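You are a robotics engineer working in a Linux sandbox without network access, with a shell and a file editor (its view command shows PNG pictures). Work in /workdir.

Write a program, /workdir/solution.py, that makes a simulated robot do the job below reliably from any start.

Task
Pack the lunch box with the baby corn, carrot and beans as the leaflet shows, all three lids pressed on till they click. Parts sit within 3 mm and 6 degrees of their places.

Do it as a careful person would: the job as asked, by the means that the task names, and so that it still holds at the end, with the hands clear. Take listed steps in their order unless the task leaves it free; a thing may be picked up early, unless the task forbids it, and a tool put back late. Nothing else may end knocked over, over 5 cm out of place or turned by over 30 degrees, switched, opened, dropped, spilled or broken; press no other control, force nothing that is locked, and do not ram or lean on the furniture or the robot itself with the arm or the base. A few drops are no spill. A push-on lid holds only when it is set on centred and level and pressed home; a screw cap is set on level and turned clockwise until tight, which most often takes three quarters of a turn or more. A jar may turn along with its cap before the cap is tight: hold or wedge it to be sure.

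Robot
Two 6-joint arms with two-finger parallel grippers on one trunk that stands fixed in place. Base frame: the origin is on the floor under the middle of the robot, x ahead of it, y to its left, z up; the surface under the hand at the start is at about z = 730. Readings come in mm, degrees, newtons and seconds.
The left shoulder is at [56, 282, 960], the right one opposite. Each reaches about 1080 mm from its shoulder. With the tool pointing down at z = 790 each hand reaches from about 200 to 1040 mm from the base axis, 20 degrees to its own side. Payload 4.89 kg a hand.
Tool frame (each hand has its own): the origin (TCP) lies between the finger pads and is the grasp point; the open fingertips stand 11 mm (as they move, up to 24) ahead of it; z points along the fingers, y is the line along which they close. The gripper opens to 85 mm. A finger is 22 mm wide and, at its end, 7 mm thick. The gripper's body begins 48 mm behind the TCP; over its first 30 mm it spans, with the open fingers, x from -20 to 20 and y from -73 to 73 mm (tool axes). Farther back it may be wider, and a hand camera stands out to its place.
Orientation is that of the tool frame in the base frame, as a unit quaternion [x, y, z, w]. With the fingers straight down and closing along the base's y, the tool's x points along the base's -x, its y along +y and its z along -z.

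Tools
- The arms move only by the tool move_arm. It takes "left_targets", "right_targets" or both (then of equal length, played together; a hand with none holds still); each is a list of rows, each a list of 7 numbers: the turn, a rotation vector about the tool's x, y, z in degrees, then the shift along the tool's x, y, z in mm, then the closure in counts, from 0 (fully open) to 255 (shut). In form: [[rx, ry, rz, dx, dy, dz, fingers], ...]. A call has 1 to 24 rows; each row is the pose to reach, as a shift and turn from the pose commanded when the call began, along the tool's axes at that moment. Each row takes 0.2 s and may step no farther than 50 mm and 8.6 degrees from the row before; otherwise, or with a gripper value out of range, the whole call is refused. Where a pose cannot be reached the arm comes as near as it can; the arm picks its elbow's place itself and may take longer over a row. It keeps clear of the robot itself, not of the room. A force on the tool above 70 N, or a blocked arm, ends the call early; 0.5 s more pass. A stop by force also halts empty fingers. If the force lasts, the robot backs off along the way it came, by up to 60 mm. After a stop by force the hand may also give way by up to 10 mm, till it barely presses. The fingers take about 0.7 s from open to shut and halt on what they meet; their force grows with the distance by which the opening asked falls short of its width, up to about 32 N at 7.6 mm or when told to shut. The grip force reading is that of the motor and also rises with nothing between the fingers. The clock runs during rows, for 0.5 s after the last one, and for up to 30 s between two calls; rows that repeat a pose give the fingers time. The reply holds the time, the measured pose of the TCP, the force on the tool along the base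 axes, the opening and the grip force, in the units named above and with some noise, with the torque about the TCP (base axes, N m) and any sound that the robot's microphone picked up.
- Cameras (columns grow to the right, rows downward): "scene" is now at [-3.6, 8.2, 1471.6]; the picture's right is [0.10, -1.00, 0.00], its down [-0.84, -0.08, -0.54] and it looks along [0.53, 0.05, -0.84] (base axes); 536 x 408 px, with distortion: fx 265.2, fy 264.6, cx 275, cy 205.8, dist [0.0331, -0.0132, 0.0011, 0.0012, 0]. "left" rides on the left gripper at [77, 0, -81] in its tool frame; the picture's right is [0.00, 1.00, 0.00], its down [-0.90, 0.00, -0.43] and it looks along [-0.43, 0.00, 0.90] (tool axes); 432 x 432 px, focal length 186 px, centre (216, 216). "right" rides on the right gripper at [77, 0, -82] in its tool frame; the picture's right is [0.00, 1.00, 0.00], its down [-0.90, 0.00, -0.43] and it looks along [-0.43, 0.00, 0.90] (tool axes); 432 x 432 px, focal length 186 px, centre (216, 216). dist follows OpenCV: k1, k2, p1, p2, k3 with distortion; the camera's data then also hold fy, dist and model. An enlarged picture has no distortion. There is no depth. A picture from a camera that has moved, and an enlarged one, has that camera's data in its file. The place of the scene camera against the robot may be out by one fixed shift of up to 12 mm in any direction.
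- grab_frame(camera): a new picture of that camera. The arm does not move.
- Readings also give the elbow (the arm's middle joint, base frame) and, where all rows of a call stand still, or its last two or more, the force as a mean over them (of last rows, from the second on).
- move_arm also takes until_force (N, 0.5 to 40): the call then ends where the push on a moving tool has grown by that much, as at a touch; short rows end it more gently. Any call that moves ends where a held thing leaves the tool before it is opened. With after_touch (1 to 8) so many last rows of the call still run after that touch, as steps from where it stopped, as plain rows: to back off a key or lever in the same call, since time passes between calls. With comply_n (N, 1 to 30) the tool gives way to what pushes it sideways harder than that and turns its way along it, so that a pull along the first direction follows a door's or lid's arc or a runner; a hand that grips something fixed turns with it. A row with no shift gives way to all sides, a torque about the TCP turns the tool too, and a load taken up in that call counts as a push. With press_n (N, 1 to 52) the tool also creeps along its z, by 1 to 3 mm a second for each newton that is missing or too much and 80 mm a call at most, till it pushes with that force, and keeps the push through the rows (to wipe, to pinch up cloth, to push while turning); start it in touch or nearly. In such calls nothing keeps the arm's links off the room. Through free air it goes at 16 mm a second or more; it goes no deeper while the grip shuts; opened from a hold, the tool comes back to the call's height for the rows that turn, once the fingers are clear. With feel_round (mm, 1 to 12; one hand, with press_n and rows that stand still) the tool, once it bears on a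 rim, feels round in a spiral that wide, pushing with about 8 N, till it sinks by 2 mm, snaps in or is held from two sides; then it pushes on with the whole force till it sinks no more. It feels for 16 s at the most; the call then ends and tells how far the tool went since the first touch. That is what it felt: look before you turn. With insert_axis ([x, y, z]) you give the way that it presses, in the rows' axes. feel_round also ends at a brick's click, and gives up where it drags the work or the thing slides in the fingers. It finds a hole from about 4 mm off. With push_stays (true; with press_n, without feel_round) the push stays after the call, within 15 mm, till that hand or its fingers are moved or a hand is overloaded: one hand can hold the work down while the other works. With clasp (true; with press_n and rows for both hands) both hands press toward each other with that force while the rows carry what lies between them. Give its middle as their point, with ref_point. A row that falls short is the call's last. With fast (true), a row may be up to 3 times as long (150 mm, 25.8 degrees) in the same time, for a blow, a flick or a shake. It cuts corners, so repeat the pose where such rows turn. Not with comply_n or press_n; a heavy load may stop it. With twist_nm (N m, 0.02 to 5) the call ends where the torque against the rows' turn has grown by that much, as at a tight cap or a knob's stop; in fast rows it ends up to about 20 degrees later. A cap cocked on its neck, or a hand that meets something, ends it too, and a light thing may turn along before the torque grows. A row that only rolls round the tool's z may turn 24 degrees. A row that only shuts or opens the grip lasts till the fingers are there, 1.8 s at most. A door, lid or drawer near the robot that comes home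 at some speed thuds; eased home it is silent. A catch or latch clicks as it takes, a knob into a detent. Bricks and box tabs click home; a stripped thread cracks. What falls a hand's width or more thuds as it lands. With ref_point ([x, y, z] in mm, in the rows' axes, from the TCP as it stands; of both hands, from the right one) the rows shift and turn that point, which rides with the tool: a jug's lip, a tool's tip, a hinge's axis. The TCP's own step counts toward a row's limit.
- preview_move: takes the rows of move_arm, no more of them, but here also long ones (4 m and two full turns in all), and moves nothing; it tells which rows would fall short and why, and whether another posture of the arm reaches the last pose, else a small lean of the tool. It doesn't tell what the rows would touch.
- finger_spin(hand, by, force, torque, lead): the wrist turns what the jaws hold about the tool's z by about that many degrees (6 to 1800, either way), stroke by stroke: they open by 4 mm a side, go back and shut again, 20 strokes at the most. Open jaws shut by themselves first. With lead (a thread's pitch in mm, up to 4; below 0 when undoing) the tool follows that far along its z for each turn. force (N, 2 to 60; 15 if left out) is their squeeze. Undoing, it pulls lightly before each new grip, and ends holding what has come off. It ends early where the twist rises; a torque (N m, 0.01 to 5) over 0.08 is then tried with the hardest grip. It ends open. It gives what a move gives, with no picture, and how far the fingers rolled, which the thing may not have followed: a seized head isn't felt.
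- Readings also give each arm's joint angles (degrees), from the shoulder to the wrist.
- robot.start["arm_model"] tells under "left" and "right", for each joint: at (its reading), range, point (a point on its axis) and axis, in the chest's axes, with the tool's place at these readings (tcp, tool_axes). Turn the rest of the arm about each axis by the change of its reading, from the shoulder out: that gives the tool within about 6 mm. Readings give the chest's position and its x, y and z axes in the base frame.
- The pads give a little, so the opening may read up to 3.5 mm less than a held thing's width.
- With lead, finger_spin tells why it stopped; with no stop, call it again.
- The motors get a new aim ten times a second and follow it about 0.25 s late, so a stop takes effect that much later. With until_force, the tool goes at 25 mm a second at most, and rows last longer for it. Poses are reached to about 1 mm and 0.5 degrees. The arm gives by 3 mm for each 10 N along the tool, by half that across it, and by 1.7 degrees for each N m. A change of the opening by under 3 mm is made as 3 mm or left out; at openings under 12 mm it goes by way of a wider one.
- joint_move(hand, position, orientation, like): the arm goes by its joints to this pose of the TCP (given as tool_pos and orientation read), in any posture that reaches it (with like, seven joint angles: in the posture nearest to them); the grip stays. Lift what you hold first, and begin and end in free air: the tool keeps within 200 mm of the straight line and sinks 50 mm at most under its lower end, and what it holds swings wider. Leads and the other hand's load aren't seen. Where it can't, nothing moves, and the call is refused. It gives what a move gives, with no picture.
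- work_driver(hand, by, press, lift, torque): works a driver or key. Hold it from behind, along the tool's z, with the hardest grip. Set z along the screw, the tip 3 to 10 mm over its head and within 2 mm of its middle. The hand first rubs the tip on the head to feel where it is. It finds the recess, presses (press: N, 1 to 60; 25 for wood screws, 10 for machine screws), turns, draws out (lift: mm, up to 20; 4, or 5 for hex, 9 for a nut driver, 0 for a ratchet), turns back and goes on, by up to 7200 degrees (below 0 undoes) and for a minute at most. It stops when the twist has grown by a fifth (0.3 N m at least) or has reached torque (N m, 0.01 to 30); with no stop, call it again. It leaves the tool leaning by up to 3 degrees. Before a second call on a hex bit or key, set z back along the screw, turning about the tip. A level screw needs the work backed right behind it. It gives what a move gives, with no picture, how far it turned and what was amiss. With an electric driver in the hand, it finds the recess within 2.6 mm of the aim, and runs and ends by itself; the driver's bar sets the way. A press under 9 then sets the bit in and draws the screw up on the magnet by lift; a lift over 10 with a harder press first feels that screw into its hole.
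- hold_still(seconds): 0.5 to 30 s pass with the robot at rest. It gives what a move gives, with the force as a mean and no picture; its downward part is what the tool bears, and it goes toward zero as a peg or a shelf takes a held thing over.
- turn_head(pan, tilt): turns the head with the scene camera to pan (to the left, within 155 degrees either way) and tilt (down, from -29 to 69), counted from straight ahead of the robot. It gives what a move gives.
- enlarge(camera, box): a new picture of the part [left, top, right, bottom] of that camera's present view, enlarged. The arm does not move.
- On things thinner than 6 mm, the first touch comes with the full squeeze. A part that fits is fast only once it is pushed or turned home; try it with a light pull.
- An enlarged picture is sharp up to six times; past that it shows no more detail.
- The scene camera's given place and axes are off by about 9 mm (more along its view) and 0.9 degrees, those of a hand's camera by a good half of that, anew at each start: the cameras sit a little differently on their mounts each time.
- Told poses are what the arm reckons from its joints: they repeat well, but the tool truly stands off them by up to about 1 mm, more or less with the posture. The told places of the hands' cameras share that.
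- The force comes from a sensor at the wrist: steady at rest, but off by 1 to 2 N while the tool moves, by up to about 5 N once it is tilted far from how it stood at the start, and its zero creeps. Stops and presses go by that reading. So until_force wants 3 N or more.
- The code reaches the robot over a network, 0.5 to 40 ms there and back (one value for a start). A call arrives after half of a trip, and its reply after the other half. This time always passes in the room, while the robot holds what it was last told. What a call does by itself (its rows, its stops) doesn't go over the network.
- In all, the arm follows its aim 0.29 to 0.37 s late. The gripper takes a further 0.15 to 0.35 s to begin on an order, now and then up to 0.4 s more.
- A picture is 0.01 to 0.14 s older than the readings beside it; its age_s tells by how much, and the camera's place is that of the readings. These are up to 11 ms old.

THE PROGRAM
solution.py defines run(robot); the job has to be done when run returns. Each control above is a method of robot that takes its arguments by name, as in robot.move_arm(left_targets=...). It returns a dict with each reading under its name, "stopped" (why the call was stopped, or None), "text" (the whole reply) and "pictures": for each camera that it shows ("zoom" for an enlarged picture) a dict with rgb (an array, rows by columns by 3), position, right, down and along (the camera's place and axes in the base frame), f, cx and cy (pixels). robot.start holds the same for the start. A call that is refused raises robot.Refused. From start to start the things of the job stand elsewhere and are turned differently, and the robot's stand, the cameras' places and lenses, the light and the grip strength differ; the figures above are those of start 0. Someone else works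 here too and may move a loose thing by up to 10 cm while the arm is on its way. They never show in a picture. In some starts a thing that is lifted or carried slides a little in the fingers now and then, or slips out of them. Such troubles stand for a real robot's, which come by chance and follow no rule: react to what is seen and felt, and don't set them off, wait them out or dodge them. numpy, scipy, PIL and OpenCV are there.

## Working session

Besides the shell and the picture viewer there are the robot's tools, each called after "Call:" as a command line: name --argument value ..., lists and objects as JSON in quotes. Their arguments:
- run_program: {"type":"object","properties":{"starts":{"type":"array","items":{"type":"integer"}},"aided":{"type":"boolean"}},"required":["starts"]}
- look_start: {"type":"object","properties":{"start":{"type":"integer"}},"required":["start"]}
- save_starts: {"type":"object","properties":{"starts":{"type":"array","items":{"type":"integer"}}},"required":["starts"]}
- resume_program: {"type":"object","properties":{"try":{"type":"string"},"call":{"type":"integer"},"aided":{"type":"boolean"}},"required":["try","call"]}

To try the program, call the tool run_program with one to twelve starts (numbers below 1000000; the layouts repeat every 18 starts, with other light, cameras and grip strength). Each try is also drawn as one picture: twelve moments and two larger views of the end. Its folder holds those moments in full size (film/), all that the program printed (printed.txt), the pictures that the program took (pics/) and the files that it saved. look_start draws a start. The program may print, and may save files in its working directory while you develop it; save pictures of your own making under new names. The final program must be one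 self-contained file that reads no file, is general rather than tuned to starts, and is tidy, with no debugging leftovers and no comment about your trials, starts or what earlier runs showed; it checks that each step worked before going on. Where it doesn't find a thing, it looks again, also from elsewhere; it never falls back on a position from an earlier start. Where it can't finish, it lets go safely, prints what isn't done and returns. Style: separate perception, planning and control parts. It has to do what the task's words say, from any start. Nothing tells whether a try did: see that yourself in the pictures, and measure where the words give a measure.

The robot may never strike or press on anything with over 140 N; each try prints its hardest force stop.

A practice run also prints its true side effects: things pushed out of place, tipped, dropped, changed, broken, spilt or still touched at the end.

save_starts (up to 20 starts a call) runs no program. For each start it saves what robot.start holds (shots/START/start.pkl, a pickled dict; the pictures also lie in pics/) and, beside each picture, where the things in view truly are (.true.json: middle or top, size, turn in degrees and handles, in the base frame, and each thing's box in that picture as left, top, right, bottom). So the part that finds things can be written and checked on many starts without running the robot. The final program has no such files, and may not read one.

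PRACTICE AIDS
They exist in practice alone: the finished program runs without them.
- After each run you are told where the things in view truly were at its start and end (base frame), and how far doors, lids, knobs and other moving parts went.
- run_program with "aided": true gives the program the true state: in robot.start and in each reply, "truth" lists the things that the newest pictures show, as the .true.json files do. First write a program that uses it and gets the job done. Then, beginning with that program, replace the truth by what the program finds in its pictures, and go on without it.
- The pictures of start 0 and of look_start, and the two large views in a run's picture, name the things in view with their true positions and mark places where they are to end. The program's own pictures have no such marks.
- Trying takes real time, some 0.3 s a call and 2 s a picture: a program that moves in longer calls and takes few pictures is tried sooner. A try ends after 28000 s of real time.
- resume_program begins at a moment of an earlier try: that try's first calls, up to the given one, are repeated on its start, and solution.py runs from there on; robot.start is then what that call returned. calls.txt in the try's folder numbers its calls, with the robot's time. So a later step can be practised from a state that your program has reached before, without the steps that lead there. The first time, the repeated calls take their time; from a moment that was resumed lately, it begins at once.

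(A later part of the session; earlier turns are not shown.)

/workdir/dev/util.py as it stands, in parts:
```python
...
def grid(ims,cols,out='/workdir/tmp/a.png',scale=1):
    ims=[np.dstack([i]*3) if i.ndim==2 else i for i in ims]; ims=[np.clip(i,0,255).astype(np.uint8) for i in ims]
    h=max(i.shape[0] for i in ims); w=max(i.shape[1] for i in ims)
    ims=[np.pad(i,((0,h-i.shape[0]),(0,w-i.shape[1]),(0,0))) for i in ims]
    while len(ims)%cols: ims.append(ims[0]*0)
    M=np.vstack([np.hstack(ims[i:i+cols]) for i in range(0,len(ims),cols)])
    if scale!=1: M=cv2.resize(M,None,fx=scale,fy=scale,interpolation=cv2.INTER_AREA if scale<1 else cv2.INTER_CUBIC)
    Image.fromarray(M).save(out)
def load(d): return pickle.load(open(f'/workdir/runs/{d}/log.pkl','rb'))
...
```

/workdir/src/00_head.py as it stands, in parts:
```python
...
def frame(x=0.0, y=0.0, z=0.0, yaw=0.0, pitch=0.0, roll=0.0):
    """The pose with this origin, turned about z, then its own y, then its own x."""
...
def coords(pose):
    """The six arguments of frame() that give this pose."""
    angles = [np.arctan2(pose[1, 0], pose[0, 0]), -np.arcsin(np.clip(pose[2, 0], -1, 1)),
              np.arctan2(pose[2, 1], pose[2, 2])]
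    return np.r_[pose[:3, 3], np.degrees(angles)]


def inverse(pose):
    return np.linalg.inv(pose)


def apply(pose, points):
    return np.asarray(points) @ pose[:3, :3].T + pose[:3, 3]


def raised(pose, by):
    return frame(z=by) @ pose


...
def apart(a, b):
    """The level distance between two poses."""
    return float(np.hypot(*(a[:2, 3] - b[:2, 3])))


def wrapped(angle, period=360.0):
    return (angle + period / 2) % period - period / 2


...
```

```bash
cd /workdir && grep -n "chopstick" runs/010_start0/printed.txt | grep " T " | cut -c1-120 | tail -5; cat > src/05_parts.py <<'EOF'
# ------------------------------------------------------------------- the parts and their places

def slab(length, width, bottom, top, corner=0.0):
    """The corner points of an upright block, its upright edges rounded with this radius."""
    ring = [(sx * (length / 2 - corner) + corner * np.cos(angle),
             sy * (width / 2 - corner) + corner * np.sin(angle))
            for quarter, (sx, sy) in enumerate([(1, 1), (-1, 1), (-1, -1), (1, -1)])
            for angle in np.radians(90 * quarter + np.linspace(0, 90, 4 if corner else 1))]
    return np.array([(x, y, z) for z in (bottom, top) for x, y in ring])


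def turned(profile, sides=12):
    """Points on a body that is round about x; the profile holds pairs of x and radius."""
    angles = np.arange(sides) * 2 * np.pi / sides
    return np.array([(x, r * np.cos(a), r * np.sin(a)) for x, r in profile for a in angles])


def disc(profile):
    """Points on a body that is round about z."""
    return turned(profile, 36)[:, [1, 2, 0]]


@dataclass(frozen=True, eq=False)
class Kind:
    """A sort of thing. Its origin is its middle, and the fingers take it across its y."""
    name: str
    tint: str
    size: tuple
    shape: np.ndarray       # points whose outline is what a camera sees in that tint
    spread: tuple           # how far its z, yaw, pitch and roll may lie from a first guess
    period: float = 180.0   # it looks the same after this turn about z


ROD = (6, 20, 15, 0)
BOX = Kind("box", "teal", (106, 206, 44), slab(106, 206, -22, 22, 6), (1, 20, 0, 0))
DIVIDER = Kind("divider", "white", (99, 3.6, 31), slab(99, 3.6, -15.5, 15.5), (2, 20, 2, 3))
CORN = Kind("baby corn", "yellow", (82, 14.5, 14),
            turned([(-41, 6), (-37, 7.5), (-10, 7.1), (20, 5.7), (37, 4.4), (41, 1.2)]), ROD, 360)
CARROT = Kind("carrot", "orange", (78, 12, 12), slab(78, 12, -6, 6), (6, 20, 15, 10))
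BEAN = Kind("bean", "green", (80, 10, 10), turned([(-40, 5), (40, 5)]), ROD)
POT = Kind("sauce pot", "rim", (41, 41, 23), disc([(11.5, 19)]), (6, 0, 20, 20))
POT_LID = Kind("sauce pot lid", "red", (41, 41, 12),
               disc([(-6, 17.2), (-1, 20.6), (6, 20.6)]), (6, 0, 15, 15))
LID = Kind("box lid", "teal", (206, 106, 21), slab(184, 29, -1.5, 10.5), (4, 20, 4, 4))
CHOPSTICK = Kind("chopstick", "red", (170, 6.5, 7), turned([(-85, 3.5), (85, 2.7)]),
                 (6, 20, 4, 0), 360)
COVER = Kind("chopstick cover", "teal", (189.5, 35.7, 14), slab(189.5, 35.7, -7, 7), (4, 20, 4, 4))

EOF
cat > src/10_perception.py <<'EOF'

# -------------------------------------------------------------------------------- perception

# For each tint: how much of it a colour holds, a damping for dark colours, and the share of
# the brightness from which a colour counts as that tint.
TINTS = {
    "teal": (lambda r, g, b: np.minimum(g, b) - r, 15, 0.24),
    "green": (lambda r, g, b: np.minimum(2.2 * g - 2 * r, g - b), 15, 0.28),
    "yellow": (lambda r, g, b: g - b - np.maximum(r - g, 2 * (g - r) - 0.1 * g), 40, 0.11),
    "orange": (lambda r, g, b: np.minimum(g - b, r - g), 100, 0.15),
    "red": (lambda r, g, b: r - 2 * g + b, 30, 0.30),
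    "white": (lambda r, g, b: np.minimum(r, b) - 0.7 * np.maximum(r, g), 100, 0.08),
    "wood": (lambda r, g, b: r - g, 10, 0.13),
}
BOARD_COLOUR = np.array([1.0, 0.774, 0.644])    # under white light
RIM_WIDTH = 3.0


def tint_amount(colours, tint):
    return TINTS[tint][0](*np.moveaxis(colours, -1, 0))


def tint_score(colours, tint):
    """About +1 for colours of this tint, 0 at its border and -1 or less for others."""
    _, damping, border = TINTS[tint]
    return tint_amount(colours, tint) / (colours.max(-1) + damping) / border - 1


def camera_pose(picture):
    left, _, right = np.linalg.svd(np.transpose([picture[k] for k in ("right", "down", "along")]))
    pose = frame(*picture["position"])
    pose[:3, :3] = left @ right
    return pose


class View:
    """A picture with the place of its camera: a mount on a carrier, which is the hand."""

    def __init__(self, picture, carrier, mount, gains=1.0):
        self.image = (picture["rgb"] * gains).astype(np.float32)
        self.focal = picture["f"]
        self.centre = np.array([picture["cx"], picture["cy"]]) - 0.5
        self.carrier = carrier
        self.camera = carrier @ mount
        self.hidden = np.zeros(self.image.shape[:2], np.uint8)

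    def project(self, points):
        """The pixels of these points, and the size of a pixel there in mm."""
        local = (np.asarray(points) - self.camera[:3, 3]) @ self.camera[:3, :3]
        grain = np.maximum(local[..., 2], 1.0) / self.focal
        return local[..., :2] / grain[..., None] + self.centre, grain

    def hide(self, points):
        """Marks what lies within the outline of these points as not to be looked at."""
        pixels = np.clip(self.project(points)[0], -2e4, 2e4).astype(np.int32)
        cv2.fillConvexPoly(self.hidden, cv2.convexHull(pixels), 1)

    def sample(self, pixels):
        """The colours at a grid of pixels, and which of them can be seen."""
        u, v = np.moveaxis(pixels.astype(np.float32), -1, 0)
        colours = cv2.remap(self.image, u, v, cv2.INTER_LINEAR, borderMode=cv2.BORDER_REPLICATE)
        return colours, cv2.remap(self.hidden, u, v, cv2.INTER_NEAREST, borderValue=1) == 0

    def plan_view(self, pose, half, cell):
        """The square round a pose's origin as seen down its z: columns along x, rows along y."""
        steps = np.arange(-round(half / cell), round(half / cell) + 1) * cell
        x, y = np.meshgrid(steps, steps)
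        return self.sample(self.project(apply(pose, np.dstack([x, y, 0 * x])))[0])


def block_matches(layer, length, width):
    """How well, and at which yaw, a block of this size in cells stands out at each cell."""
    size, middle = layer.shape[::-1], ((len(layer) - 1) / 2,) * 2
    length, width = int(length) | 1, int(width) | 1
    best, best_yaw = np.full(layer.shape, -1.0, np.float32), np.zeros(layer.shape)
    for yaw in np.arange(0, 180, np.clip(50 * width / length, 2, 5)):
        spin = cv2.getRotationMatrix2D(middle, yaw, 1)
        spun = cv2.warpAffine(layer, spin, size)
        half = cv2.blur(spun, (length // 2 | 1, width))
        side, end = cv2.blur(spun, (length, 3)), cv2.blur(spun, (3, width))
        inside = np.minimum(np.roll(half, length // 4, 1), np.roll(half, -(length // 4), 1))
        around = [np.roll(side, sign * (width // 2 + 5), 0) for sign in (1, -1)]
        around += [np.roll(end, sign * (length // 2 + 5), 1) for sign in (1, -1)]
        match = inside - (np.max(around, 0) + np.mean(around, 0)) / 2
        match = cv2.warpAffine(match, spin, size, flags=cv2.INTER_LINEAR | cv2.WARP_INVERSE_MAP)
        best_yaw[match > best] = yaw
        best = np.maximum(best, match)
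    return best, best_yaw


def ring_matches(colours, seen, radius):
    """How well a thin, bright, closed ring of about this radius in cells lies round each cell."""
    light = np.log(colours.min(-1) + 20)
    ridges = cv2.morphologyEx(light, cv2.MORPH_TOPHAT, np.ones((5, 5)))
    ridges = np.clip(ridges / 0.15 - 0.2, 0, 1) * seen
    y, x = np.mgrid[-20:21, -20:21]
    band = np.clip(1 - (np.hypot(x, y) / radius - 0.93) ** 2 / 0.13, 0, 1)
    sector = np.floor(np.arctan2(y, x) / np.pi * 6) % 12
    arcs = [cv2.filter2D(ridges, -1, band * (sector == k) / radius) for k in range(12)]
    return cv2.blur(np.minimum(np.sort(arcs, 0)[:4], 1).mean(0), (3, 3)), np.zeros(light.shape)


def detect(view, kind, around, half, count):
    """Rough level poses, at the height of `around`, of up to `count` things like this kind."""
    cell = 3.0 if kind is BOX else 1.5
    middle = frame(*around[:3, 3])
    colours, seen = view.plan_view(raised(middle, kind.shape[:, 2].mean()), half * 1.2 + 60, cell)
    length, width = np.ptp(kind.shape, axis=0)[:2] / cell
    if kind.tint == "rim":
        match, yaws = ring_matches(colours, seen, length / 2)
    else:
        layer = np.clip(0.5 + 1.5 * tint_score(colours, kind.tint), 0, 1) * seen
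        match, yaws = block_matches(layer.astype(np.float32), length, max(width, 3))
    y, x = (np.indices(match.shape) - len(match) // 2) * cell
    match[np.maximum(abs(x), abs(y)) > half] = 0
    poses = []
    while len(poses) < count and match.max() > 0.2:
        peak = np.unravel_index(match.argmax(), match.shape)
        local = frame(x[peak], y[peak], 0, yaws[peak])
        poses.append(middle @ local)
        offsets = abs(apply(inverse(local), np.dstack([x, y, 0 * x])))
        match[(offsets[..., 0] < length * cell * 0.8) & (offsets[..., 1] < width * cell * 0.6 + 4)] = 0
    return poses


def outline(view, kind, pose):
    """Points of a thing, in its own frame, along its outline, and the outward ways in the picture."""
    pixels = view.project(apply(pose, kind.shape))[0]
    corners = cv2.convexHull(pixels.astype(np.float32), returnPoints=False)[:, 0]
    points, normals = [], []
    for a, b in zip(corners, np.roll(corners, -1)):
        du, dv = pixels[b] - pixels[a]
        length = np.hypot(du, dv) + 1e-9
        count = int(np.clip(0.45 * length ** 0.75, 1, 120))
        shares = (np.arange(count)[:, None] + 0.5) / count
        points.append(kind.shape[a] + shares * (kind.shape[b] - kind.shape[a]))
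        normals.append(np.tile([dv / length, -du / length], (count, 1)))
    return np.vstack(points), np.vstack(normals)


class Trace:
    """The edges that a view shows within `reach` mm of a thing's supposed outline."""

    def __init__(self, view, kind, pose, reach):
        points, normals = outline(view, kind, pose)
        pixels, grain = view.project(apply(pose, points))
        margin = RIM_WIDTH / 2 if kind.tint == "rim" else 0.0
        stride = np.maximum((reach + margin) / grain / 14, 0.4)[:, None] * normals
        steps = np.arange(-20, 21)
        lines = pixels[:, None] + stride[:, None] * steps[:, None]
        samples = [view.sample(lines + (shift * normals[:, ::-1] * [1, -1])[:, None])
                   for shift in (-1, 0, 1)]
        colours = np.mean([sample[0] for sample in samples], 0)
        seen = samples[1][1][:, 12:29].all(1)
        step_mm = np.linalg.norm(stride, axis=1) * grain
        if kind.tint == "rim":
            strength = sharp = self.rim_strength(colours, margin / step_mm)
        else:
            strength = self.fall(np.clip(tint_score(colours, kind.tint), -2.0, 0.8))
            sharp = self.fall(tint_amount(colours, kind.tint))
        within = abs(steps) * step_mm[:, None] <= np.maximum(reach, 2 * grain)[:, None]
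        peak = (strength * within * (1 - (steps / 24) ** 2)).argmax(1)
        rows = np.arange(len(peak))
        weights = (np.maximum(sharp, 0) * (abs(steps - steps[peak, None]) <= 4)) ** 3 + 1e-12
        offsets = np.clip(weights @ steps / weights.sum(1), steps[peak] - 4, steps[peak] + 4)
        found = seen & (strength[rows, peak] > 0.035)
        self.view, self.visible = view, int(seen.sum())
        self.points, self.normals, self.grain = points[found], normals[found], grain[found]
        self.pixels = (pixels + stride * offsets[:, None])[found]

    @staticmethod
    def fall(values):
        return -ndimage.gaussian_filter1d(values, 1.5, axis=1, order=1, mode="nearest")

    def rim_strength(self, colours, half_width):
        """High where the light rises half a rim before and falls half a rim after."""
        fall = self.fall(np.log(colours.min(-1) + 20))
        rows, columns = np.indices(fall.shape)
        after, before = (np.maximum(sign * ndimage.map_coordinates(
            fall, [rows, columns + sign * half_width[:, None]], order=1), 0) for sign in (1, -1))
        return 4 * np.sqrt((after + 0.001) * (before + 0.001))

    def misses(self, pose):
        """How far each edge lies off the outline at this pose, in units of its uncertainty."""
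        pixels = self.view.project(apply(pose, self.points))[0]
        return ((pixels - self.pixels) * self.normals).sum(1) / np.hypot(0.5, 0.25 / self.grain)


def adjust(misses, start, spread):
    """The values, expected within `spread` of zero, that make the misses least."""
    spread = np.asarray(spread, float)
    free = spread > 0

    def filled(values):
        full = np.zeros(len(spread))
        full[free] = values
        return full

    def costs(values):
        miss = misses(filled(values))
        return np.r_[np.sign(miss) * np.sqrt(np.log1p(miss ** 2)), values / spread[free]]

    return filled(least_squares(costs, start[free], x_scale=spread[free], max_nfev=25).x)


def agreement(traces, pose):
    """The share of the visible outline that fits this pose, in the view that fits worst."""
    return min((abs(t.misses(pose)) < 2.5).sum() / max(t.visible, 15) for t in traces)


def fit(kind, guess, views, spread=None, reaches=(7.0, 4.0, 2.0, 1.2)):
    """The pose near a guess at which a thing's outline fits the views, and how well it does."""
    spread = (20, 20, *kind.spread) if spread is None else spread
    change = np.zeros(6)
    for reach in reaches:
        traces = [Trace(view, kind, guess @ frame(*change), reach) for view in views]
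        change = adjust(lambda values: np.concatenate(
            [trace.misses(guess @ frame(*values)) for trace in traces]) / reach, change, spread)
    pose = guess @ frame(*change)
    return pose, agreement(traces, pose)


def ways_to_lie(kind):
    """Turns from a rough level pose at which to begin fitting."""
    if kind is POT:
        return [frame()] + [frame(z=-4, yaw=yaw, pitch=22) for yaw in (0, 90, 180, 270)]
    return [frame(yaw=yaw) for yaw in np.arange(0, kind.period, 180)]


def recognise(kind, rough, views):
    """The best fit over the ways in which a thing may lie at a rough pose."""
    return max((fit(kind, rough @ way, views) for way in ways_to_lie(kind)), key=lambda f: f[1])


def calibrate(views, mount, box):
    """The camera's true mount and the box's pose from several views, and how well they fit."""
    def box_at(values):
        for view in views:
            view.camera = view.carrier @ mount @ frame(*values[6:])
        return box @ frame(*values[:6])

    def misses(values):
        pose = box_at(values)
        return np.concatenate([trace.misses(pose) for trace in traces]) / reach

    change = np.zeros(12)
    for reach in (14.0, 8.0, 4.0, 2.0, 1.2):
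        traces = [Trace(view, BOX, box_at(change), reach) for view in views]
        change = adjust(misses, change, (30, 30, 0.1, 10, 0, 0, 6, 6, 6, 0.7, 0.7, 0.7))
    return mount @ frame(*change[6:]), box_at(change), agreement(traces, box_at(change))


def white_balance(views, box):
    """Gains that give the board round the box the colour that it has under white light."""
    around = apply(box, [slab(BOX.size[0] + gap, BOX.size[1] + gap, -22, -22, 60)
                         for gap in range(70, 110, 4)])
    samples = [view.sample(view.project(around)[0]) for view in views]
    colours = np.vstack([colours[seen] for colours, seen in samples]) + 1
    gains = BOARD_COLOUR / np.median(colours / colours[:, :1], 0)
    return gains / gains.mean()


def finger_shapes(width):
    """Points round each finger and its links, in the hand's frame."""
    inner, tip = width / 2 - 1, fingertip(width) + 1.5
    section = [(12.5, inner, -tip), (12.5, inner + 10, -tip), (14, inner + 18, 12 - tip),
               (12.5, inner, 38 - tip), (21, inner + 36, 48 - tip), (21, inner + 36, 75)]
    finger = np.array([(sign * x, y, z) for x, y, z in section for sign in (1, -1)])
    return [finger, finger * [1, -1, 1], slab(44, 90, 38 - tip, 75)]


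def fingertip(width):
    """How far the fingertips stand ahead of the grasp point at this opening."""
    return float(np.interp(width, [0, 20, 41, 60, 85], [24.3, 24, 22, 18.5, 11]))


EOF
cat >> dev/util.py <<'EOF'
def src(g,*names):
    for f in sorted(glob.glob('/workdir/src/*.py')):
        if not names or any(n in f for n in names): exec(compile(open(f).read(),f,'exec'),g)
def overlay(g,v,kind,pose,txt=''):
    im=np.clip(v.image,0,255).astype(np.uint8).copy(); im[v.hidden>0]=im[v.hidden>0]//2+np.uint8([0,0,60])
    px=v.project(g['apply'](pose,kind.shape))[0]; cv2.polylines(im,[cv2.convexHull(np.clip(px*16,-3e5,3e5).astype(np.int32))],True,(255,0,255),1,cv2.LINE_AA,4)
    t=g['Trace'](v,kind,pose,1.2)
    for p,m in zip(t.pixels,t.misses(pose)): cv2.circle(im,tuple(int(round(a)) for a in p),1,(0,255,0) if abs(m)<2.5 else (0,0,255),-1)
    cv2.putText(im,txt,(3,18),0,.6,(0,0,0),4); cv2.putText(im,txt,(3,18),0,.6,(255,255,0),1); return im
EOF
cat > dev/p1.py <<'EOF'
from util import *
import time
src(globals(),'00','05','10')
def mk(e,mount,gains=1.):
    H=camera_pose(e['pic'])@inverse(e['mount']); H[:3,3]=e['hand'][:3,3]; v=View(e['pic'],H,mount,gains)
    for f in finger_shapes(e['width']): v.hide(apply(H,f))
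    return v
def cal(L,side):
    E=[e for e in L if e['side']==side and e['tag']=='cal']; m=E[0]['mount']; V=[mk(e,m) for e in E]; b=frame(*E[0]['box'],764)
    b0=detect(V[0],BOX,b@frame(30,-20),100,1)[0]; g=white_balance(V,b0); V=[mk(e,m,g) for e in E]
    m2,b2,q=calibrate(V,m,b0); return m2,g,b2,q,V,b,m
if __name__=='__main__':
  ims=[]; C={}
  for s in (1,6,7,11,12,17):
    L=load(f'014_start{s}')
    for side in('left','right'):
        t=time.time(); m2,g,b2,q,V,b,m=cal(L,side); C[s,side]=m2,g
        print(s,side,np.round(g,2),np.round(coords(inverse(m)@m2),2),np.round(coords(inverse(b)@b2)[:4],2),round(q,2),round(time.time()-t,1))
        print('      ',[np.round(coords(inverse(b2)@fit(BOX,b2,[v],(9,9,0,9,0,0),(2,1.2))[0])[[0,1,3]],2).tolist() for v in V])
        if (s,side) in((1,'right'),(12,'left')): ims+=[overlay(globals(),v,BOX,b2) for v in V]
  grid(ims,4,scale=.9); pickle.dump(C,open('../tmp/cal.pkl','wb'))
EOF
cd dev && python3 p1.py
```

```text
63:   T short chopstick [478.0, -20.0, 814.0] -90.0 0
64:   T short chopstick [477.0, -20.0, 795.0] -90.0 0
66:   T short chopstick [477.0, -20.0, 795.0] -90.0 0
68:   T short chopstick [469.0, -20.0, 805.0] -90.0 0
69:   T short chopstick [468.0, -20.0, 795.0] -90.0 0Traceback (most recent call last):
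  File "/workdir/dev/p1.py", line 17, in <module>
    t=time.time(); m2,g,b2,q,V,b,m=cal(L,side); C[s,side]=m2,g
                                   ~~~^^^^^^^^
  File "/workdir/dev/p1.py", line 10, in cal
    b0=detect(V[0],BOX,b@frame(30,-20),100,1)[0]; g=white_balance(V,b0); V=[mk(e,m,g) for e in E]
       ~~~~~~~~~~~~~~~~~~~~~~~~~~~~~~~~~~~~~~^^^
IndexError: list index out of range
```

View /workdir/tmp/a.png

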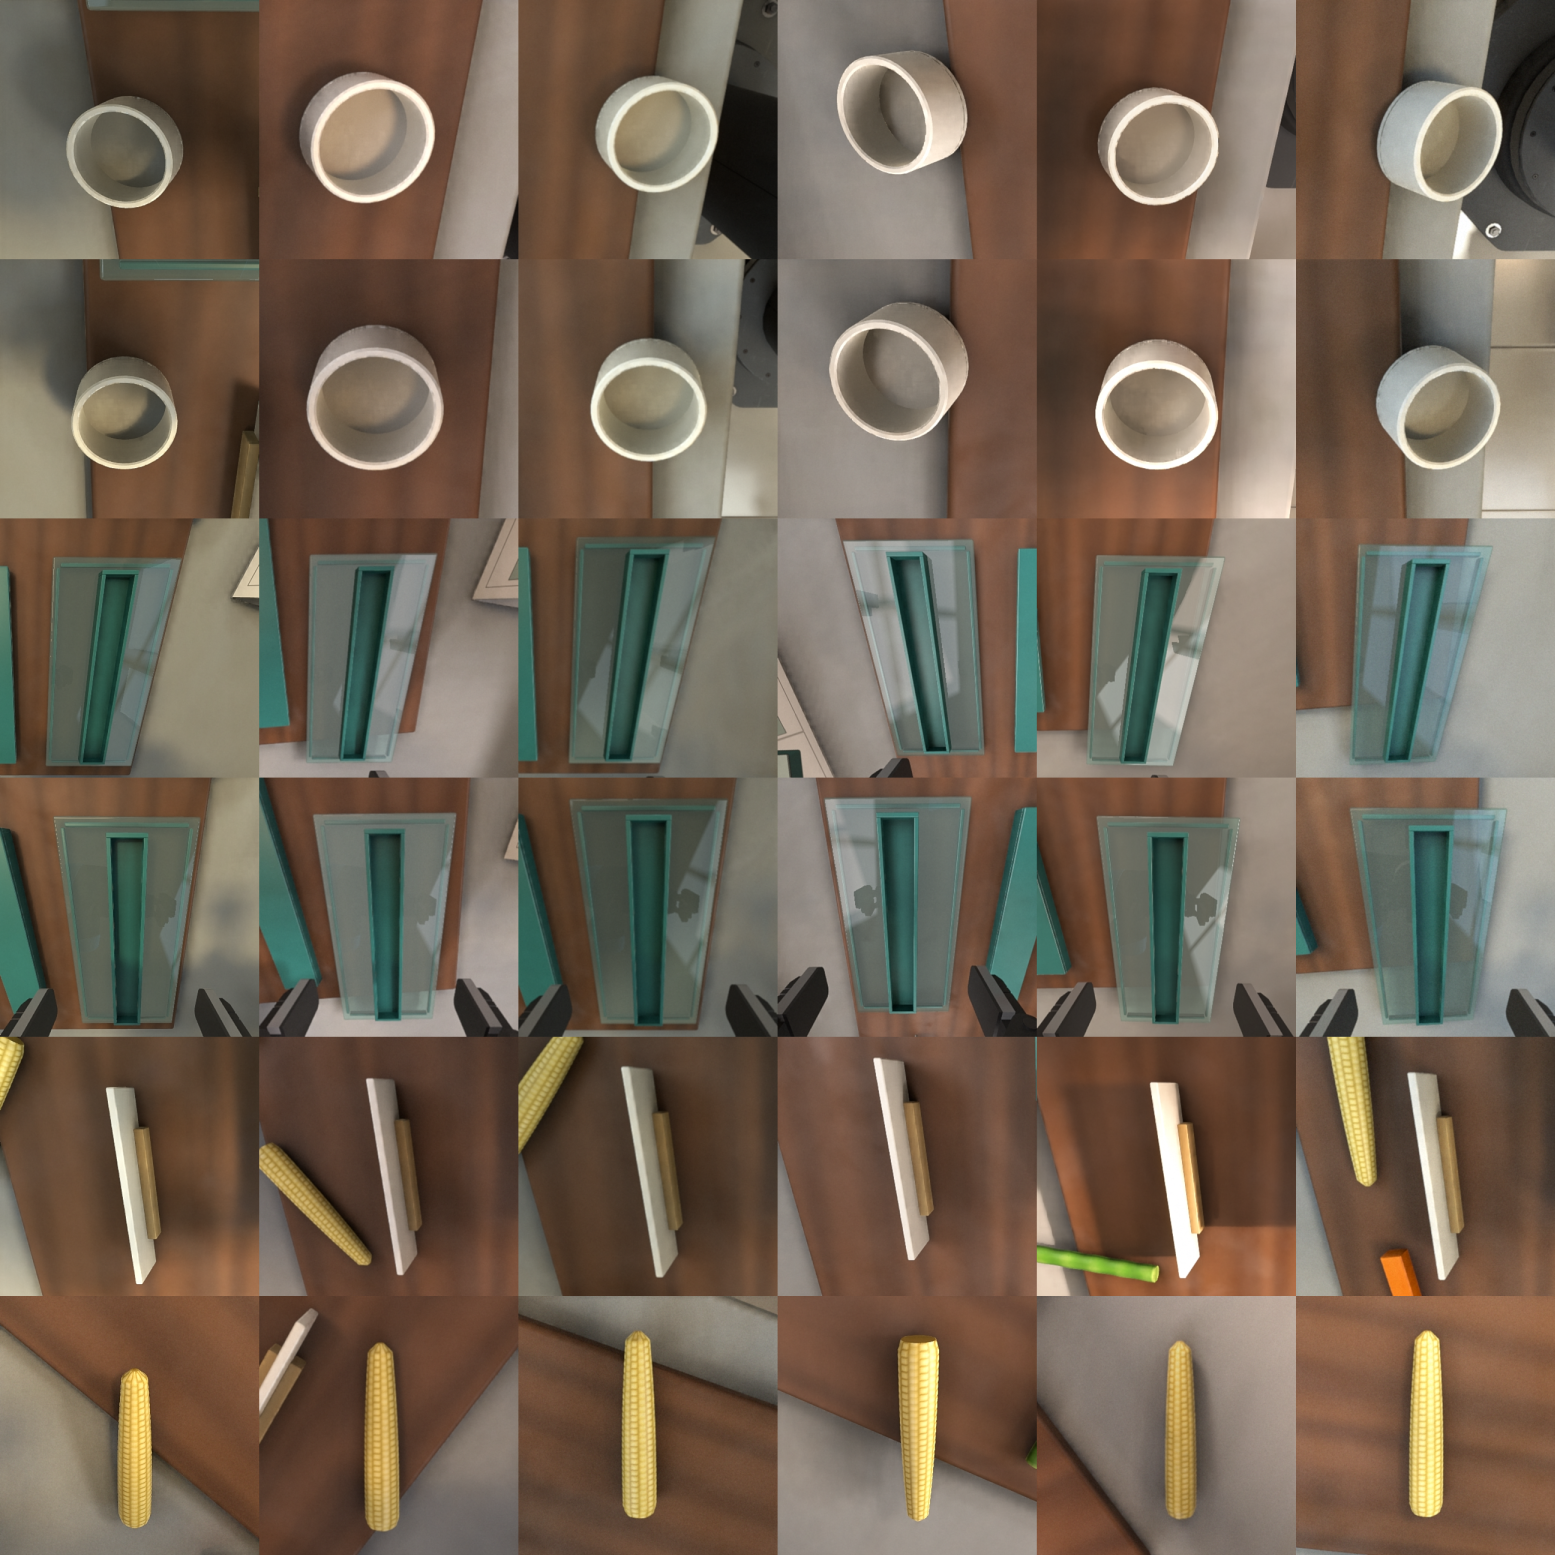

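```bash
cd /workdir && python3 - <<'EOF'
s=open('src/10_perception.py').read()
s=s.replace('''def white_balance(views, box):''','''def rough_balance(picture):
    """Gains that make the brighter half of a picture nearly grey."""
    colours = picture["rgb"].reshape(-1, 3) + 1.0
    colours = colours[colours.min(1) >= np.median(colours.min(1))]
    gains = 1 / np.median(colours / colours[:, :1], 0)
    return gains / gains.mean()


def white_balance(views, box):''')
open('src/10_perception.py','w').write(s)
s=open('dev/p1.py').read()
s=s.replace("V=[mk(e,m) for e in E]; b=","g0=rough_balance([e for e in L if e['side']==side][0]['pic']); V=[mk(e,m,g0) for e in E]; b=").replace("g=white_balance(V,b0);","g=g0*white_balance(V,b0);")
open('dev/p1.py','w').write(s)
EOF
cd dev && python3 p1.py
```

```text
1 left [0.87 0.98 1.15] [-1.05 -5.89 -2.67  0.32 -0.06  0.38] [ 0.02  0.09 -0.   -0.38] 0.87 0.2
       [[-0.06, -0.19, 0.0], [0.05, -0.05, 0.01], [-0.03, -0.04, -0.01], [-0.22, 0.1, 0.05], [0.03, 0.14, -0.0], [0.44, 0.01, 0.01]]
1 right [0.88 0.97 1.15] [ 1.24 -5.43 -0.76  0.3   0.51 -0.24] [-0.18  0.51  0.   -0.38] 0.98 0.2
       [[-0.1, 0.27, 0.01], [0.12, -0.08, -0.02], [-0.11, -0.04, 0.03], [-0.12, -0.09, 0.02], [0.03, -0.08, -0.03], [0.33, 0.11, 0.03]]
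6 left [0.88 1.01 1.11] [ -2.26   4.74 -29.06  -0.03  -0.2    0.24] [-0.07  0.31 -0.01  0.04] 0.96 0.2
       [[-0.03, -0.02, -0.05], [0.01, 0.03, 0.0], [-0.02, 0.01, 0.04], [-0.0, -0.0, 0.03], [0.0, 0.01, 0.0], [0.11, -0.06, -0.03]]
6 right [0.88 1.01 1.11] [ 3.12 -0.09 -2.37 -0.03  0.09  0.08] [ 0.46 -0.17 -0.    0.16] 0.9 0.2
       [[-0.07, 0.03, -0.01], [-0.01, -0.07, -0.03], [-0.07, -0.0, 0.02], [-0.03, 0.03, 0.04], [0.04, -0.07, -0.04], [0.35, 0.17, -0.04]]
7 left [0.88 0.98 1.14] [ 3.76  5.81 -4.46 -0.17  0.12  0.4 ] [-0.39  0.16 -0.    0.56] 0.98 0.1
       [[-0.02, -0.09, -0.03], [-0.04, -0.0, 0.0], [-0.02, -0.07, 0.0], [-0.05, 0.07, 0.03], [0.01, 0.06, 0.01], [0.19, 0.05, -0.04]]
7 right [0.92 0.97 1.1 ] [-1.94  4.97  2.88  0.32  0.59  0.11] [ 0.74 -1.1   0.   21.6 ] 0.07 0.3
       [[0.15, 0.36, 0.5], [0.4, 0.77, 1.54], [2.1, 0.23, -0.35], [0.51, -0.2, 0.17], [0.51, -0.17, -0.33], [-0.08, 0.93, 0.22]]
11 left [0.93 1.01 1.06] [-4.43 -0.12  2.29  0.09  0.2  -0.2 ] [ 0.25  0.51  0.   -0.07] 1.0 0.1
       [[-0.0, -0.08, -0.05], [0.01, 0.09, 0.02], [-0.05, 0.03, 0.01], [-0.07, -0.11, 0.01], [-0.01, 0.04, 0.01], [0.23, -0.07, -0.06]]
11 right [0.92 1.01 1.07] [ 5.97  8.37  0.51  0.39  0.01 -0.  ] [ 0.01  0.21 -0.   -0.01] 0.97 0.2
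       [[-0.06, 0.18, 0.01], [-0.01, 0.1, -0.04], [0.01, 0.16, 0.02], [-0.21, -0.12, 0.05], [0.01, -0.25, -0.02], [0.3, -0.09, 0.0]]
12 left [0.84 1.   1.17] [ -5.47   2.1  -14.84   0.24   0.13  -0.3 ] [-0.18 -0.21 -0.    0.41] 0.98 0.1
       [[-0.1, 0.02, -0.03], [-0.03, -0.03, -0.01], [0.02, 0.01, -0.02], [0.02, -0.04, 0.0], [-0.02, 0.01, 0.0], [0.13, -0.02, 0.07]]
12 right [0.83 0.99 1.19] [ 2.13 -1.8  -0.84  0.05 -0.59  0.25] [ 0.77 -0.26  0.   -0.38] 1.0 0.2
       [[-0.04, 0.13, -0.04], [0.03, 0.04, 0.01], [0.01, 0.06, 0.0], [-0.13, -0.14, 0.01], [0.0, -0.09, -0.01], [0.13, -0.09, 0.03]]
17 left [0.93 0.99 1.08] [-1.78  4.02 -5.44  0.05  0.29 -0.15] [-0.1   0.24 -0.    0.66] 0.99 0.1
       [[-0.04, -0.11, -0.05], [0.05, 0.09, -0.01], [-0.09, 0.04, 0.03], [-0.03, -0.08, 0.05], [-0.01, 0.05, 0.0], [0.3, -0.08, -0.05]]
17 right [0.93 0.99 1.08] [-4.24 -4.55  8.38  0.14  0.23 -0.26] [ 0.57 -0.01  0.   -0.08] 1.0 0.1
       [[0.05, 0.16, 0.01], [0.04, 0.01, -0.02], [0.05, 0.05, 0.02], [-0.27, 0.03, 0.04], [-0.02, -0.11, -0.02], [0.09, -0.13, -0.01]]
```

```bash
cd /workdir && python3 - <<'EOF'
s=open('src/10_perception.py').read()
s=s.replace('''    "teal": (lambda r, g, b: np.minimum(g, b) - r, 15, 0.24),
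''','''    "teal": (lambda r, g, b: np.minimum(g, b) - r, 15, 0.13),
    "deep teal": (lambda r, g, b: np.minimum(g, b) - r, 5, 0.3),
''').replace("0, 0, 6, 6, 6, 0.7","0, 0, 6, 6, 15, 0.7")
open('src/10_perception.py','w').write(s)
s=open('src/05_parts.py').read()
s=s.replace('Kind("box lid", "teal"','Kind("box lid", "deep teal"')
open('src/05_parts.py','w').write(s)
s=open('dev/p1.py').read()
s=s.replace("V=[mk(e,m,g) for e in E]\n","V=[mk(e,m,g) for e in E+[[e for e in L if e['side']==side and e['tag']=='survey'][1 if side=='left' else 2]]]\n")
open('dev/p1.py','w').write(s)
EOF
cd dev && python3 p1.py | grep -v "^   " && cat > p2.py <<'EOF'
from p1 import *
C=pickle.load(open('../tmp/cal.pkl','rb'))
K={'divider':DIVIDER,'baby corn cob':CORN,'carrot baton':CARROT,'trimmed bean':BEAN,'sauce pot':POT,'short chopstick':CHOPSTICK,'sauce pot lid':POT_LID,'lunch box lid':LID}
def err(k,t,p):
    c=coords(p); dy=0 if k in(POT,POT_LID) else wrapped(c[3]-t['yaw']-(90 if k is DIVIDER else 0),k.period)
    tilt=np.degrees(np.arccos(p[2,2])); return np.r_[c[:3]-t['centre'],dy,tilt-t['tilt'] if t['tilt']<35 else tilt]
if __name__=='__main__':
  R={}; bad=[]
  for s in (1,6,7,11,12,17):
    L=load(f'014_start{s}')
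    for i,e in enumerate(L):
        if not e['tag'].startswith('wide'): continue
        t=L[i+1]['thing']; k=K[t['name']]; V=[mk(x,*C[s,e['side']]) for x in L[i:i+3]]
        ar=frame(*t['centre'][:2],742+k.size[2]/2+(8 if k is CHOPSTICK else 0)); D=detect(V[0],k,ar,120,3)
        if not D: print('none',s,t['name']); continue
        d=min(D,key=lambda d:apart(d,ar)); p0,q0=recognise(k,d,V[1:2]); p,q=fit(k,p0,V[1:]); er=err(k,t,p)
        R.setdefault(k.name,[]).append(np.r_[er,q0,q,apart(d,ar),np.linalg.norm((p0-p)[:3,3])])
        if q<.7 or np.abs(er[:3]).max()>1.6 or abs(er[3])>2: bad+=[overlay(globals(),v,k,p,f'{s} q{q:.2f} {np.round(er,1)}') for v in V[1:]]
  np.set_printoptions(precision=2,suppress=True,linewidth=200)
  for k,r in R.items(): r=np.array(r); print(k,len(r),'mean',r.mean(0)[:5],'max',abs(r).max(0)[[0,1,2,3,4,7,8]],'q',np.median(r[:,5:7],0),r[:,5:7].min(0))
  print(len(bad)//2); grid(bad[:20],5,scale=.75)
EOF
python3 p2.py
```

```text
1 left [0.87 0.98 1.16] [-1.67 -5.88 -2.66 -0.06  0.12  0.37] [0.01 0.08 0.   0.04] 0.75 0.2
1 right [0.88 0.97 1.15] [ 0.93 -5.43 -0.73 -0.11  0.63 -0.24] [-0.2   0.53  0.    0.04] 0.81 0.2
6 left [0.88 1.01 1.12] [ -2.16   4.71 -29.09   0.07  -0.23   0.23] [-0.07  0.31 -0.   -0.06] 0.93 0.2
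6 right [0.88 1.01 1.11] [ 3.37 -0.05 -2.39  0.13  0.01  0.08] [ 0.46 -0.18 -0.   -0.03] 0.78 0.2
7 left [0.88 0.98 1.14] [ 4.53  5.88 -4.46  0.33 -0.13  0.41] [-0.38  0.15 -0.    0.01] 0.98 0.2
7 right [0.92 0.97 1.1 ] [ 0.56 -0.29 11.35  0.11 -0.26  0.11] [-0.13  0.33  0.    0.08] 0.79 0.2
11 left [0.93 1.01 1.06] [-4.67 -0.09  2.29 -0.07  0.28 -0.19] [0.25 0.51 0.   0.12] 1.0 0.2
11 right [0.93 1.01 1.06] [ 5.83  8.38  0.48  0.3   0.05 -0.  ] [ 0.01  0.2  -0.    0.1 ] 0.78 0.2
12 left [0.84 1.   1.18] [ -4.9    2.08 -14.88   0.63  -0.04  -0.3 ] [-0.19 -0.21 -0.   -0.03] 0.82 0.2
12 right [0.83 0.99 1.19] [ 1.67 -1.8  -0.84 -0.31 -0.44  0.25] [ 0.76 -0.25  0.    0.02] 0.94 0.2
17 left [0.93 0.99 1.08] [-0.84  4.05 -5.47  0.61  0.   -0.14] [-0.09  0.24 -0.    0.02] 0.92 0.2
17 right [0.94 0.99 1.07] [-4.21 -4.56  8.34  0.09  0.23 -0.27] [ 0.58 -0.03  0.   -0.04] 0.81 0.2
divider 12 mean [ 0.44 -0.02  1.75 -0.07  2.09] max [1.23 0.61 3.71 0.16 5.14 6.18 3.7 ] q [0.83 0.76] [0.81 0.6 ]
baby corn 18 mean [-0.78 -0.17  2.98  0.37  1.2 ] max [ 4.4   1.05 13.58  5.29 14.5   7.5  25.39] q [1.   0.59] [0.97 0.37]
carrot 18 mean [-0.05  0.15 -0.15  0.01  2.15] max [0.72 1.15 1.79 0.65 4.27 5.41 3.15] q [1. 1.] [0.94 0.83]
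sauce pot 6 mean [0.23 0.2  0.35 0.   0.94] max [1.31 0.6  0.83 0.   1.92 1.5  2.7 ] q [1. 1.] [1.   0.98]
chopstick 12 mean [0.32 0.07 1.12 0.01 1.46] max [ 0.6   0.58  1.82  0.1   2.03  4.5  20.37] q [0.99 0.78] [0.86 0.71]
sauce pot lid 6 mean [ 0.22  0.04 -0.24  0.    2.26] max [0.63 0.74 0.95 0.   3.04 2.12 1.23] q [1. 1.] [1.   0.98]
box lid 6 mean [ 1.06 -0.13 -0.53  0.08  6.35] max [ 2.    0.83  2.22  0.36 13.5   1.5   4.46] q [0.97 0.92] [0.88 0.6 ]
bean 18 mean [-0.32  0.08  1.41  0.11  1.05] max [ 0.9   0.94  2.55  0.55  2.07  6.36 22.54] q [1.   0.79] [0.91 0.6 ]
34
```

View /workdir/tmp/a.png

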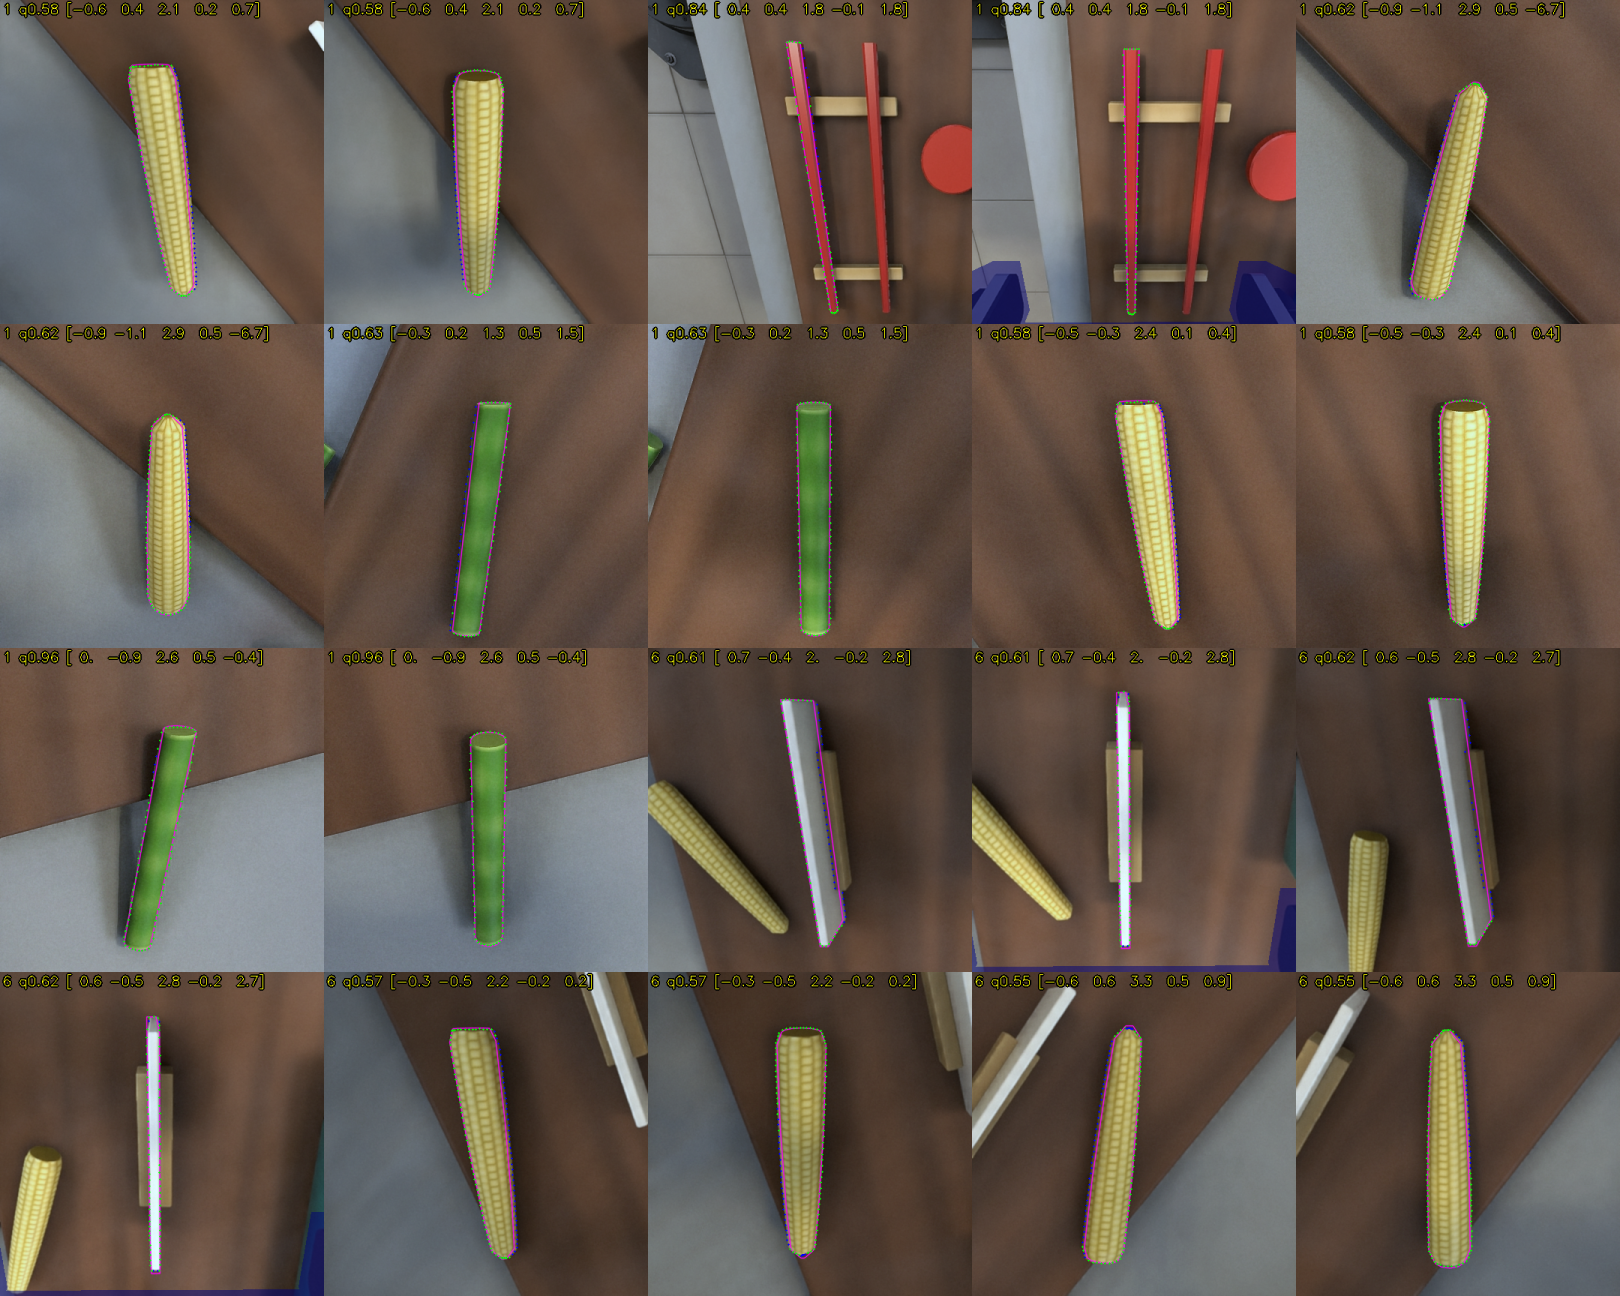

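```bash
cd /workdir && python3 - <<'EOF'
s=open('src/10_perception.py').read()
s=s.replace('''        return np.r_[np.sign(miss) * np.sqrt(np.log1p(miss ** 2)), values / spread[free]]''','''        return np.r_[np.sign(miss) * np.sqrt(np.log1p(miss ** 2 / 3) / 2), values / spread[free]]''')
open('src/10_perception.py','w').write(s)
EOF
cd dev && cat > p3.py <<'EOF'
from p2 import *
from dataclasses import replace
np.set_printoptions(precision=2,suppress=True,linewidth=200)
D={}
for s in (1,6,7,11,12,17):
    L=load(f'014_start{s}')
    for i,e in enumerate(L):
        if not e['tag'].startswith('wide'): continue
        t=L[i+1]['thing']; k=K[t['name']]
        if t['tilt']>1 or len(D.get(k,[]))>9: continue
        D.setdefault(k,[]).append((frame(*t['centre'],t['yaw']+(90 if k is DIVIDER else 0)),[mk(x,*C[s,e['side']]) for x in L[i+1:i+3]]))
def sq(p): 
    return np.array([(x,a*r,b*r) for x,r in((-p[0],p[1]),(p[0],p[2])) for a,b in[(1,p[3]),(p[3],1),(-1,p[3]),(-p[3],1),(1,-p[3]),(p[3],-1),(-1,-p[3]),(-p[3],-1)]])
M={CORN:(lambda p:turned([(-p[0],p[1]),(-37,p[2]),(-10,p[3]),(20,p[4]),(36,p[5]),(p[0],p[6])]),[41,6.5,7.7,7.5,6.3,4.8,1.5]),
BEAN:(lambda p:turned([(-p[0],p[1]),(p[0],p[1])]),[40,5.3]),CARROT:(lambda p:slab(p[0],p[1],-p[2],p[2]),[78,12,6]),
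CHOPSTICK:(sq,[85,3.5,2.7,.7]),LID:(lambda p:slab(p[0],p[1],p[2],10.5),[184,29,-1.5]),POT:(lambda p:disc([(11.5,p[0])]),[19]),
POT_LID:(lambda p:disc([(-6,17.2),(p[2],p[0]),(6,p[1])]),[20.6,20.6,-1])}
for k,(f,p) in M.items():
    p=np.array(p,float); n=len(p); P=[d[0] for d in D[k]]
    for reach in(2.5,1.5,1.2):
        kk=replace(k,shape=f(p)); P=[fit(kk,q,d[1],(9,9,3,9*(k.spread[1]>0),1.5*(k is CORN),0),(reach,))[0] for q,d in zip(P,D[k])]
        TR=[[Trace(v,kk,q,reach) for v in d[1]] for q,d in zip(P,D[k])]
        def res(x):
            S=f(x[:n]); out=[]
            for j,(q,tr) in enumerate(zip(P,TR)):
                for t in tr:
                    uv=t.view.project(apply(q@frame(*x[n+3*j:n+3*j+3]),S))[0]; out.append(((uv@t.normals.T).max(0)-(t.pixels*t.normals).sum(1))*t.grain)
            return np.concatenate(out)
        r=least_squares(res,np.r_[p,np.zeros(3*len(P))],loss='soft_l1',f_scale=.2); p=r.x[:n]; P=[q@frame(*r.x[n+3*j:n+3*j+3]) for j,q in enumerate(P)]
    E=np.array([coords(inverse(d[0])@q) for q,d in zip(P,D[k])]); print(k.name,p,'res',np.median(abs(r.fun)).round(2),'err',E.mean(0),E.std(0))
EOF
python3 p3.py
```

```text
baby corn [40.79  6.59  7.88  7.8   6.38  5.13  2.34] res 0.1 err [ 0.06 -0.13  0.33  0.02  1.06 -0.  ] [0.28 0.37 0.54 0.22 0.5  0.  ]
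bean [40.06  5.42] res 0.15 err [-0.08 -0.03  0.31  0.07  0.    0.  ] [0.24 0.17 0.63 0.33 0.   0.  ]
carrot [77.78 12.06  5.38] res 0.09 err [ 0.16  0.17  0.77 -0.07  0.    0.  ] [0.2  0.29 0.5  0.32 0.   0.  ]
chopstick [85.01  4.21  2.2   0.49] res 0.14 err [-0.14  0.28 -0.06  0.09  0.    0.  ] [0.3  0.2  0.42 0.05 0.   0.  ]
box lid [184.87  28.72   2.2 ] res 0.1 err [-0.01  0.11  0.51  0.05  0.    0.  ] [0.6  0.38 0.36 0.25 0.   0.  ]
sauce pot [19.23] res 0.04 err [ 0.32  0.3  -0.03 -0.    0.    0.  ] [0.33 0.23 0.23 0.   0.   0.  ]
sauce pot lid [20.48 20.65 -0.31] res 0.05 err [ 0.    0.06 -0.66  0.    0.    0.  ] [0.39 0.27 0.36 0.   0.   0.  ]
```

```bash
cd /workdir/dev && python3 - <<'EOF'
from util import *
S=set()
for d in glob.glob('/workdir/runs/*/log.pkl'):
    for e in pickle.load(open(d,'rb')):
        for t in (e.get('truth') or e.get('rep',{}).get('truth') or []): S.add((t['name'],tuple(t['size'])))
print(S)
L=load('013_start4'); grid([e['pic']['rgb'] for e in L if e['tag']=='under'][-6:],3)
EOF
```

```text
{('lunch box lid', (206.0, 106.0, 21.0)), ('sauce pot', (41.0, 41.0, 23.0)), ('divider', (4.0, 99.0, 31.0)), ('short chopstick', (170.0, 7.0, 7.0)), ('baby corn cob', (82.0, 15.0, 14.0)), ('carrot baton', (78.0, 12.0, 12.0)), ('sauce pot lid', (41.0, 41.0, 12.0)), ('trimmed bean', (80.0, 11.0, 10.0))}
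```

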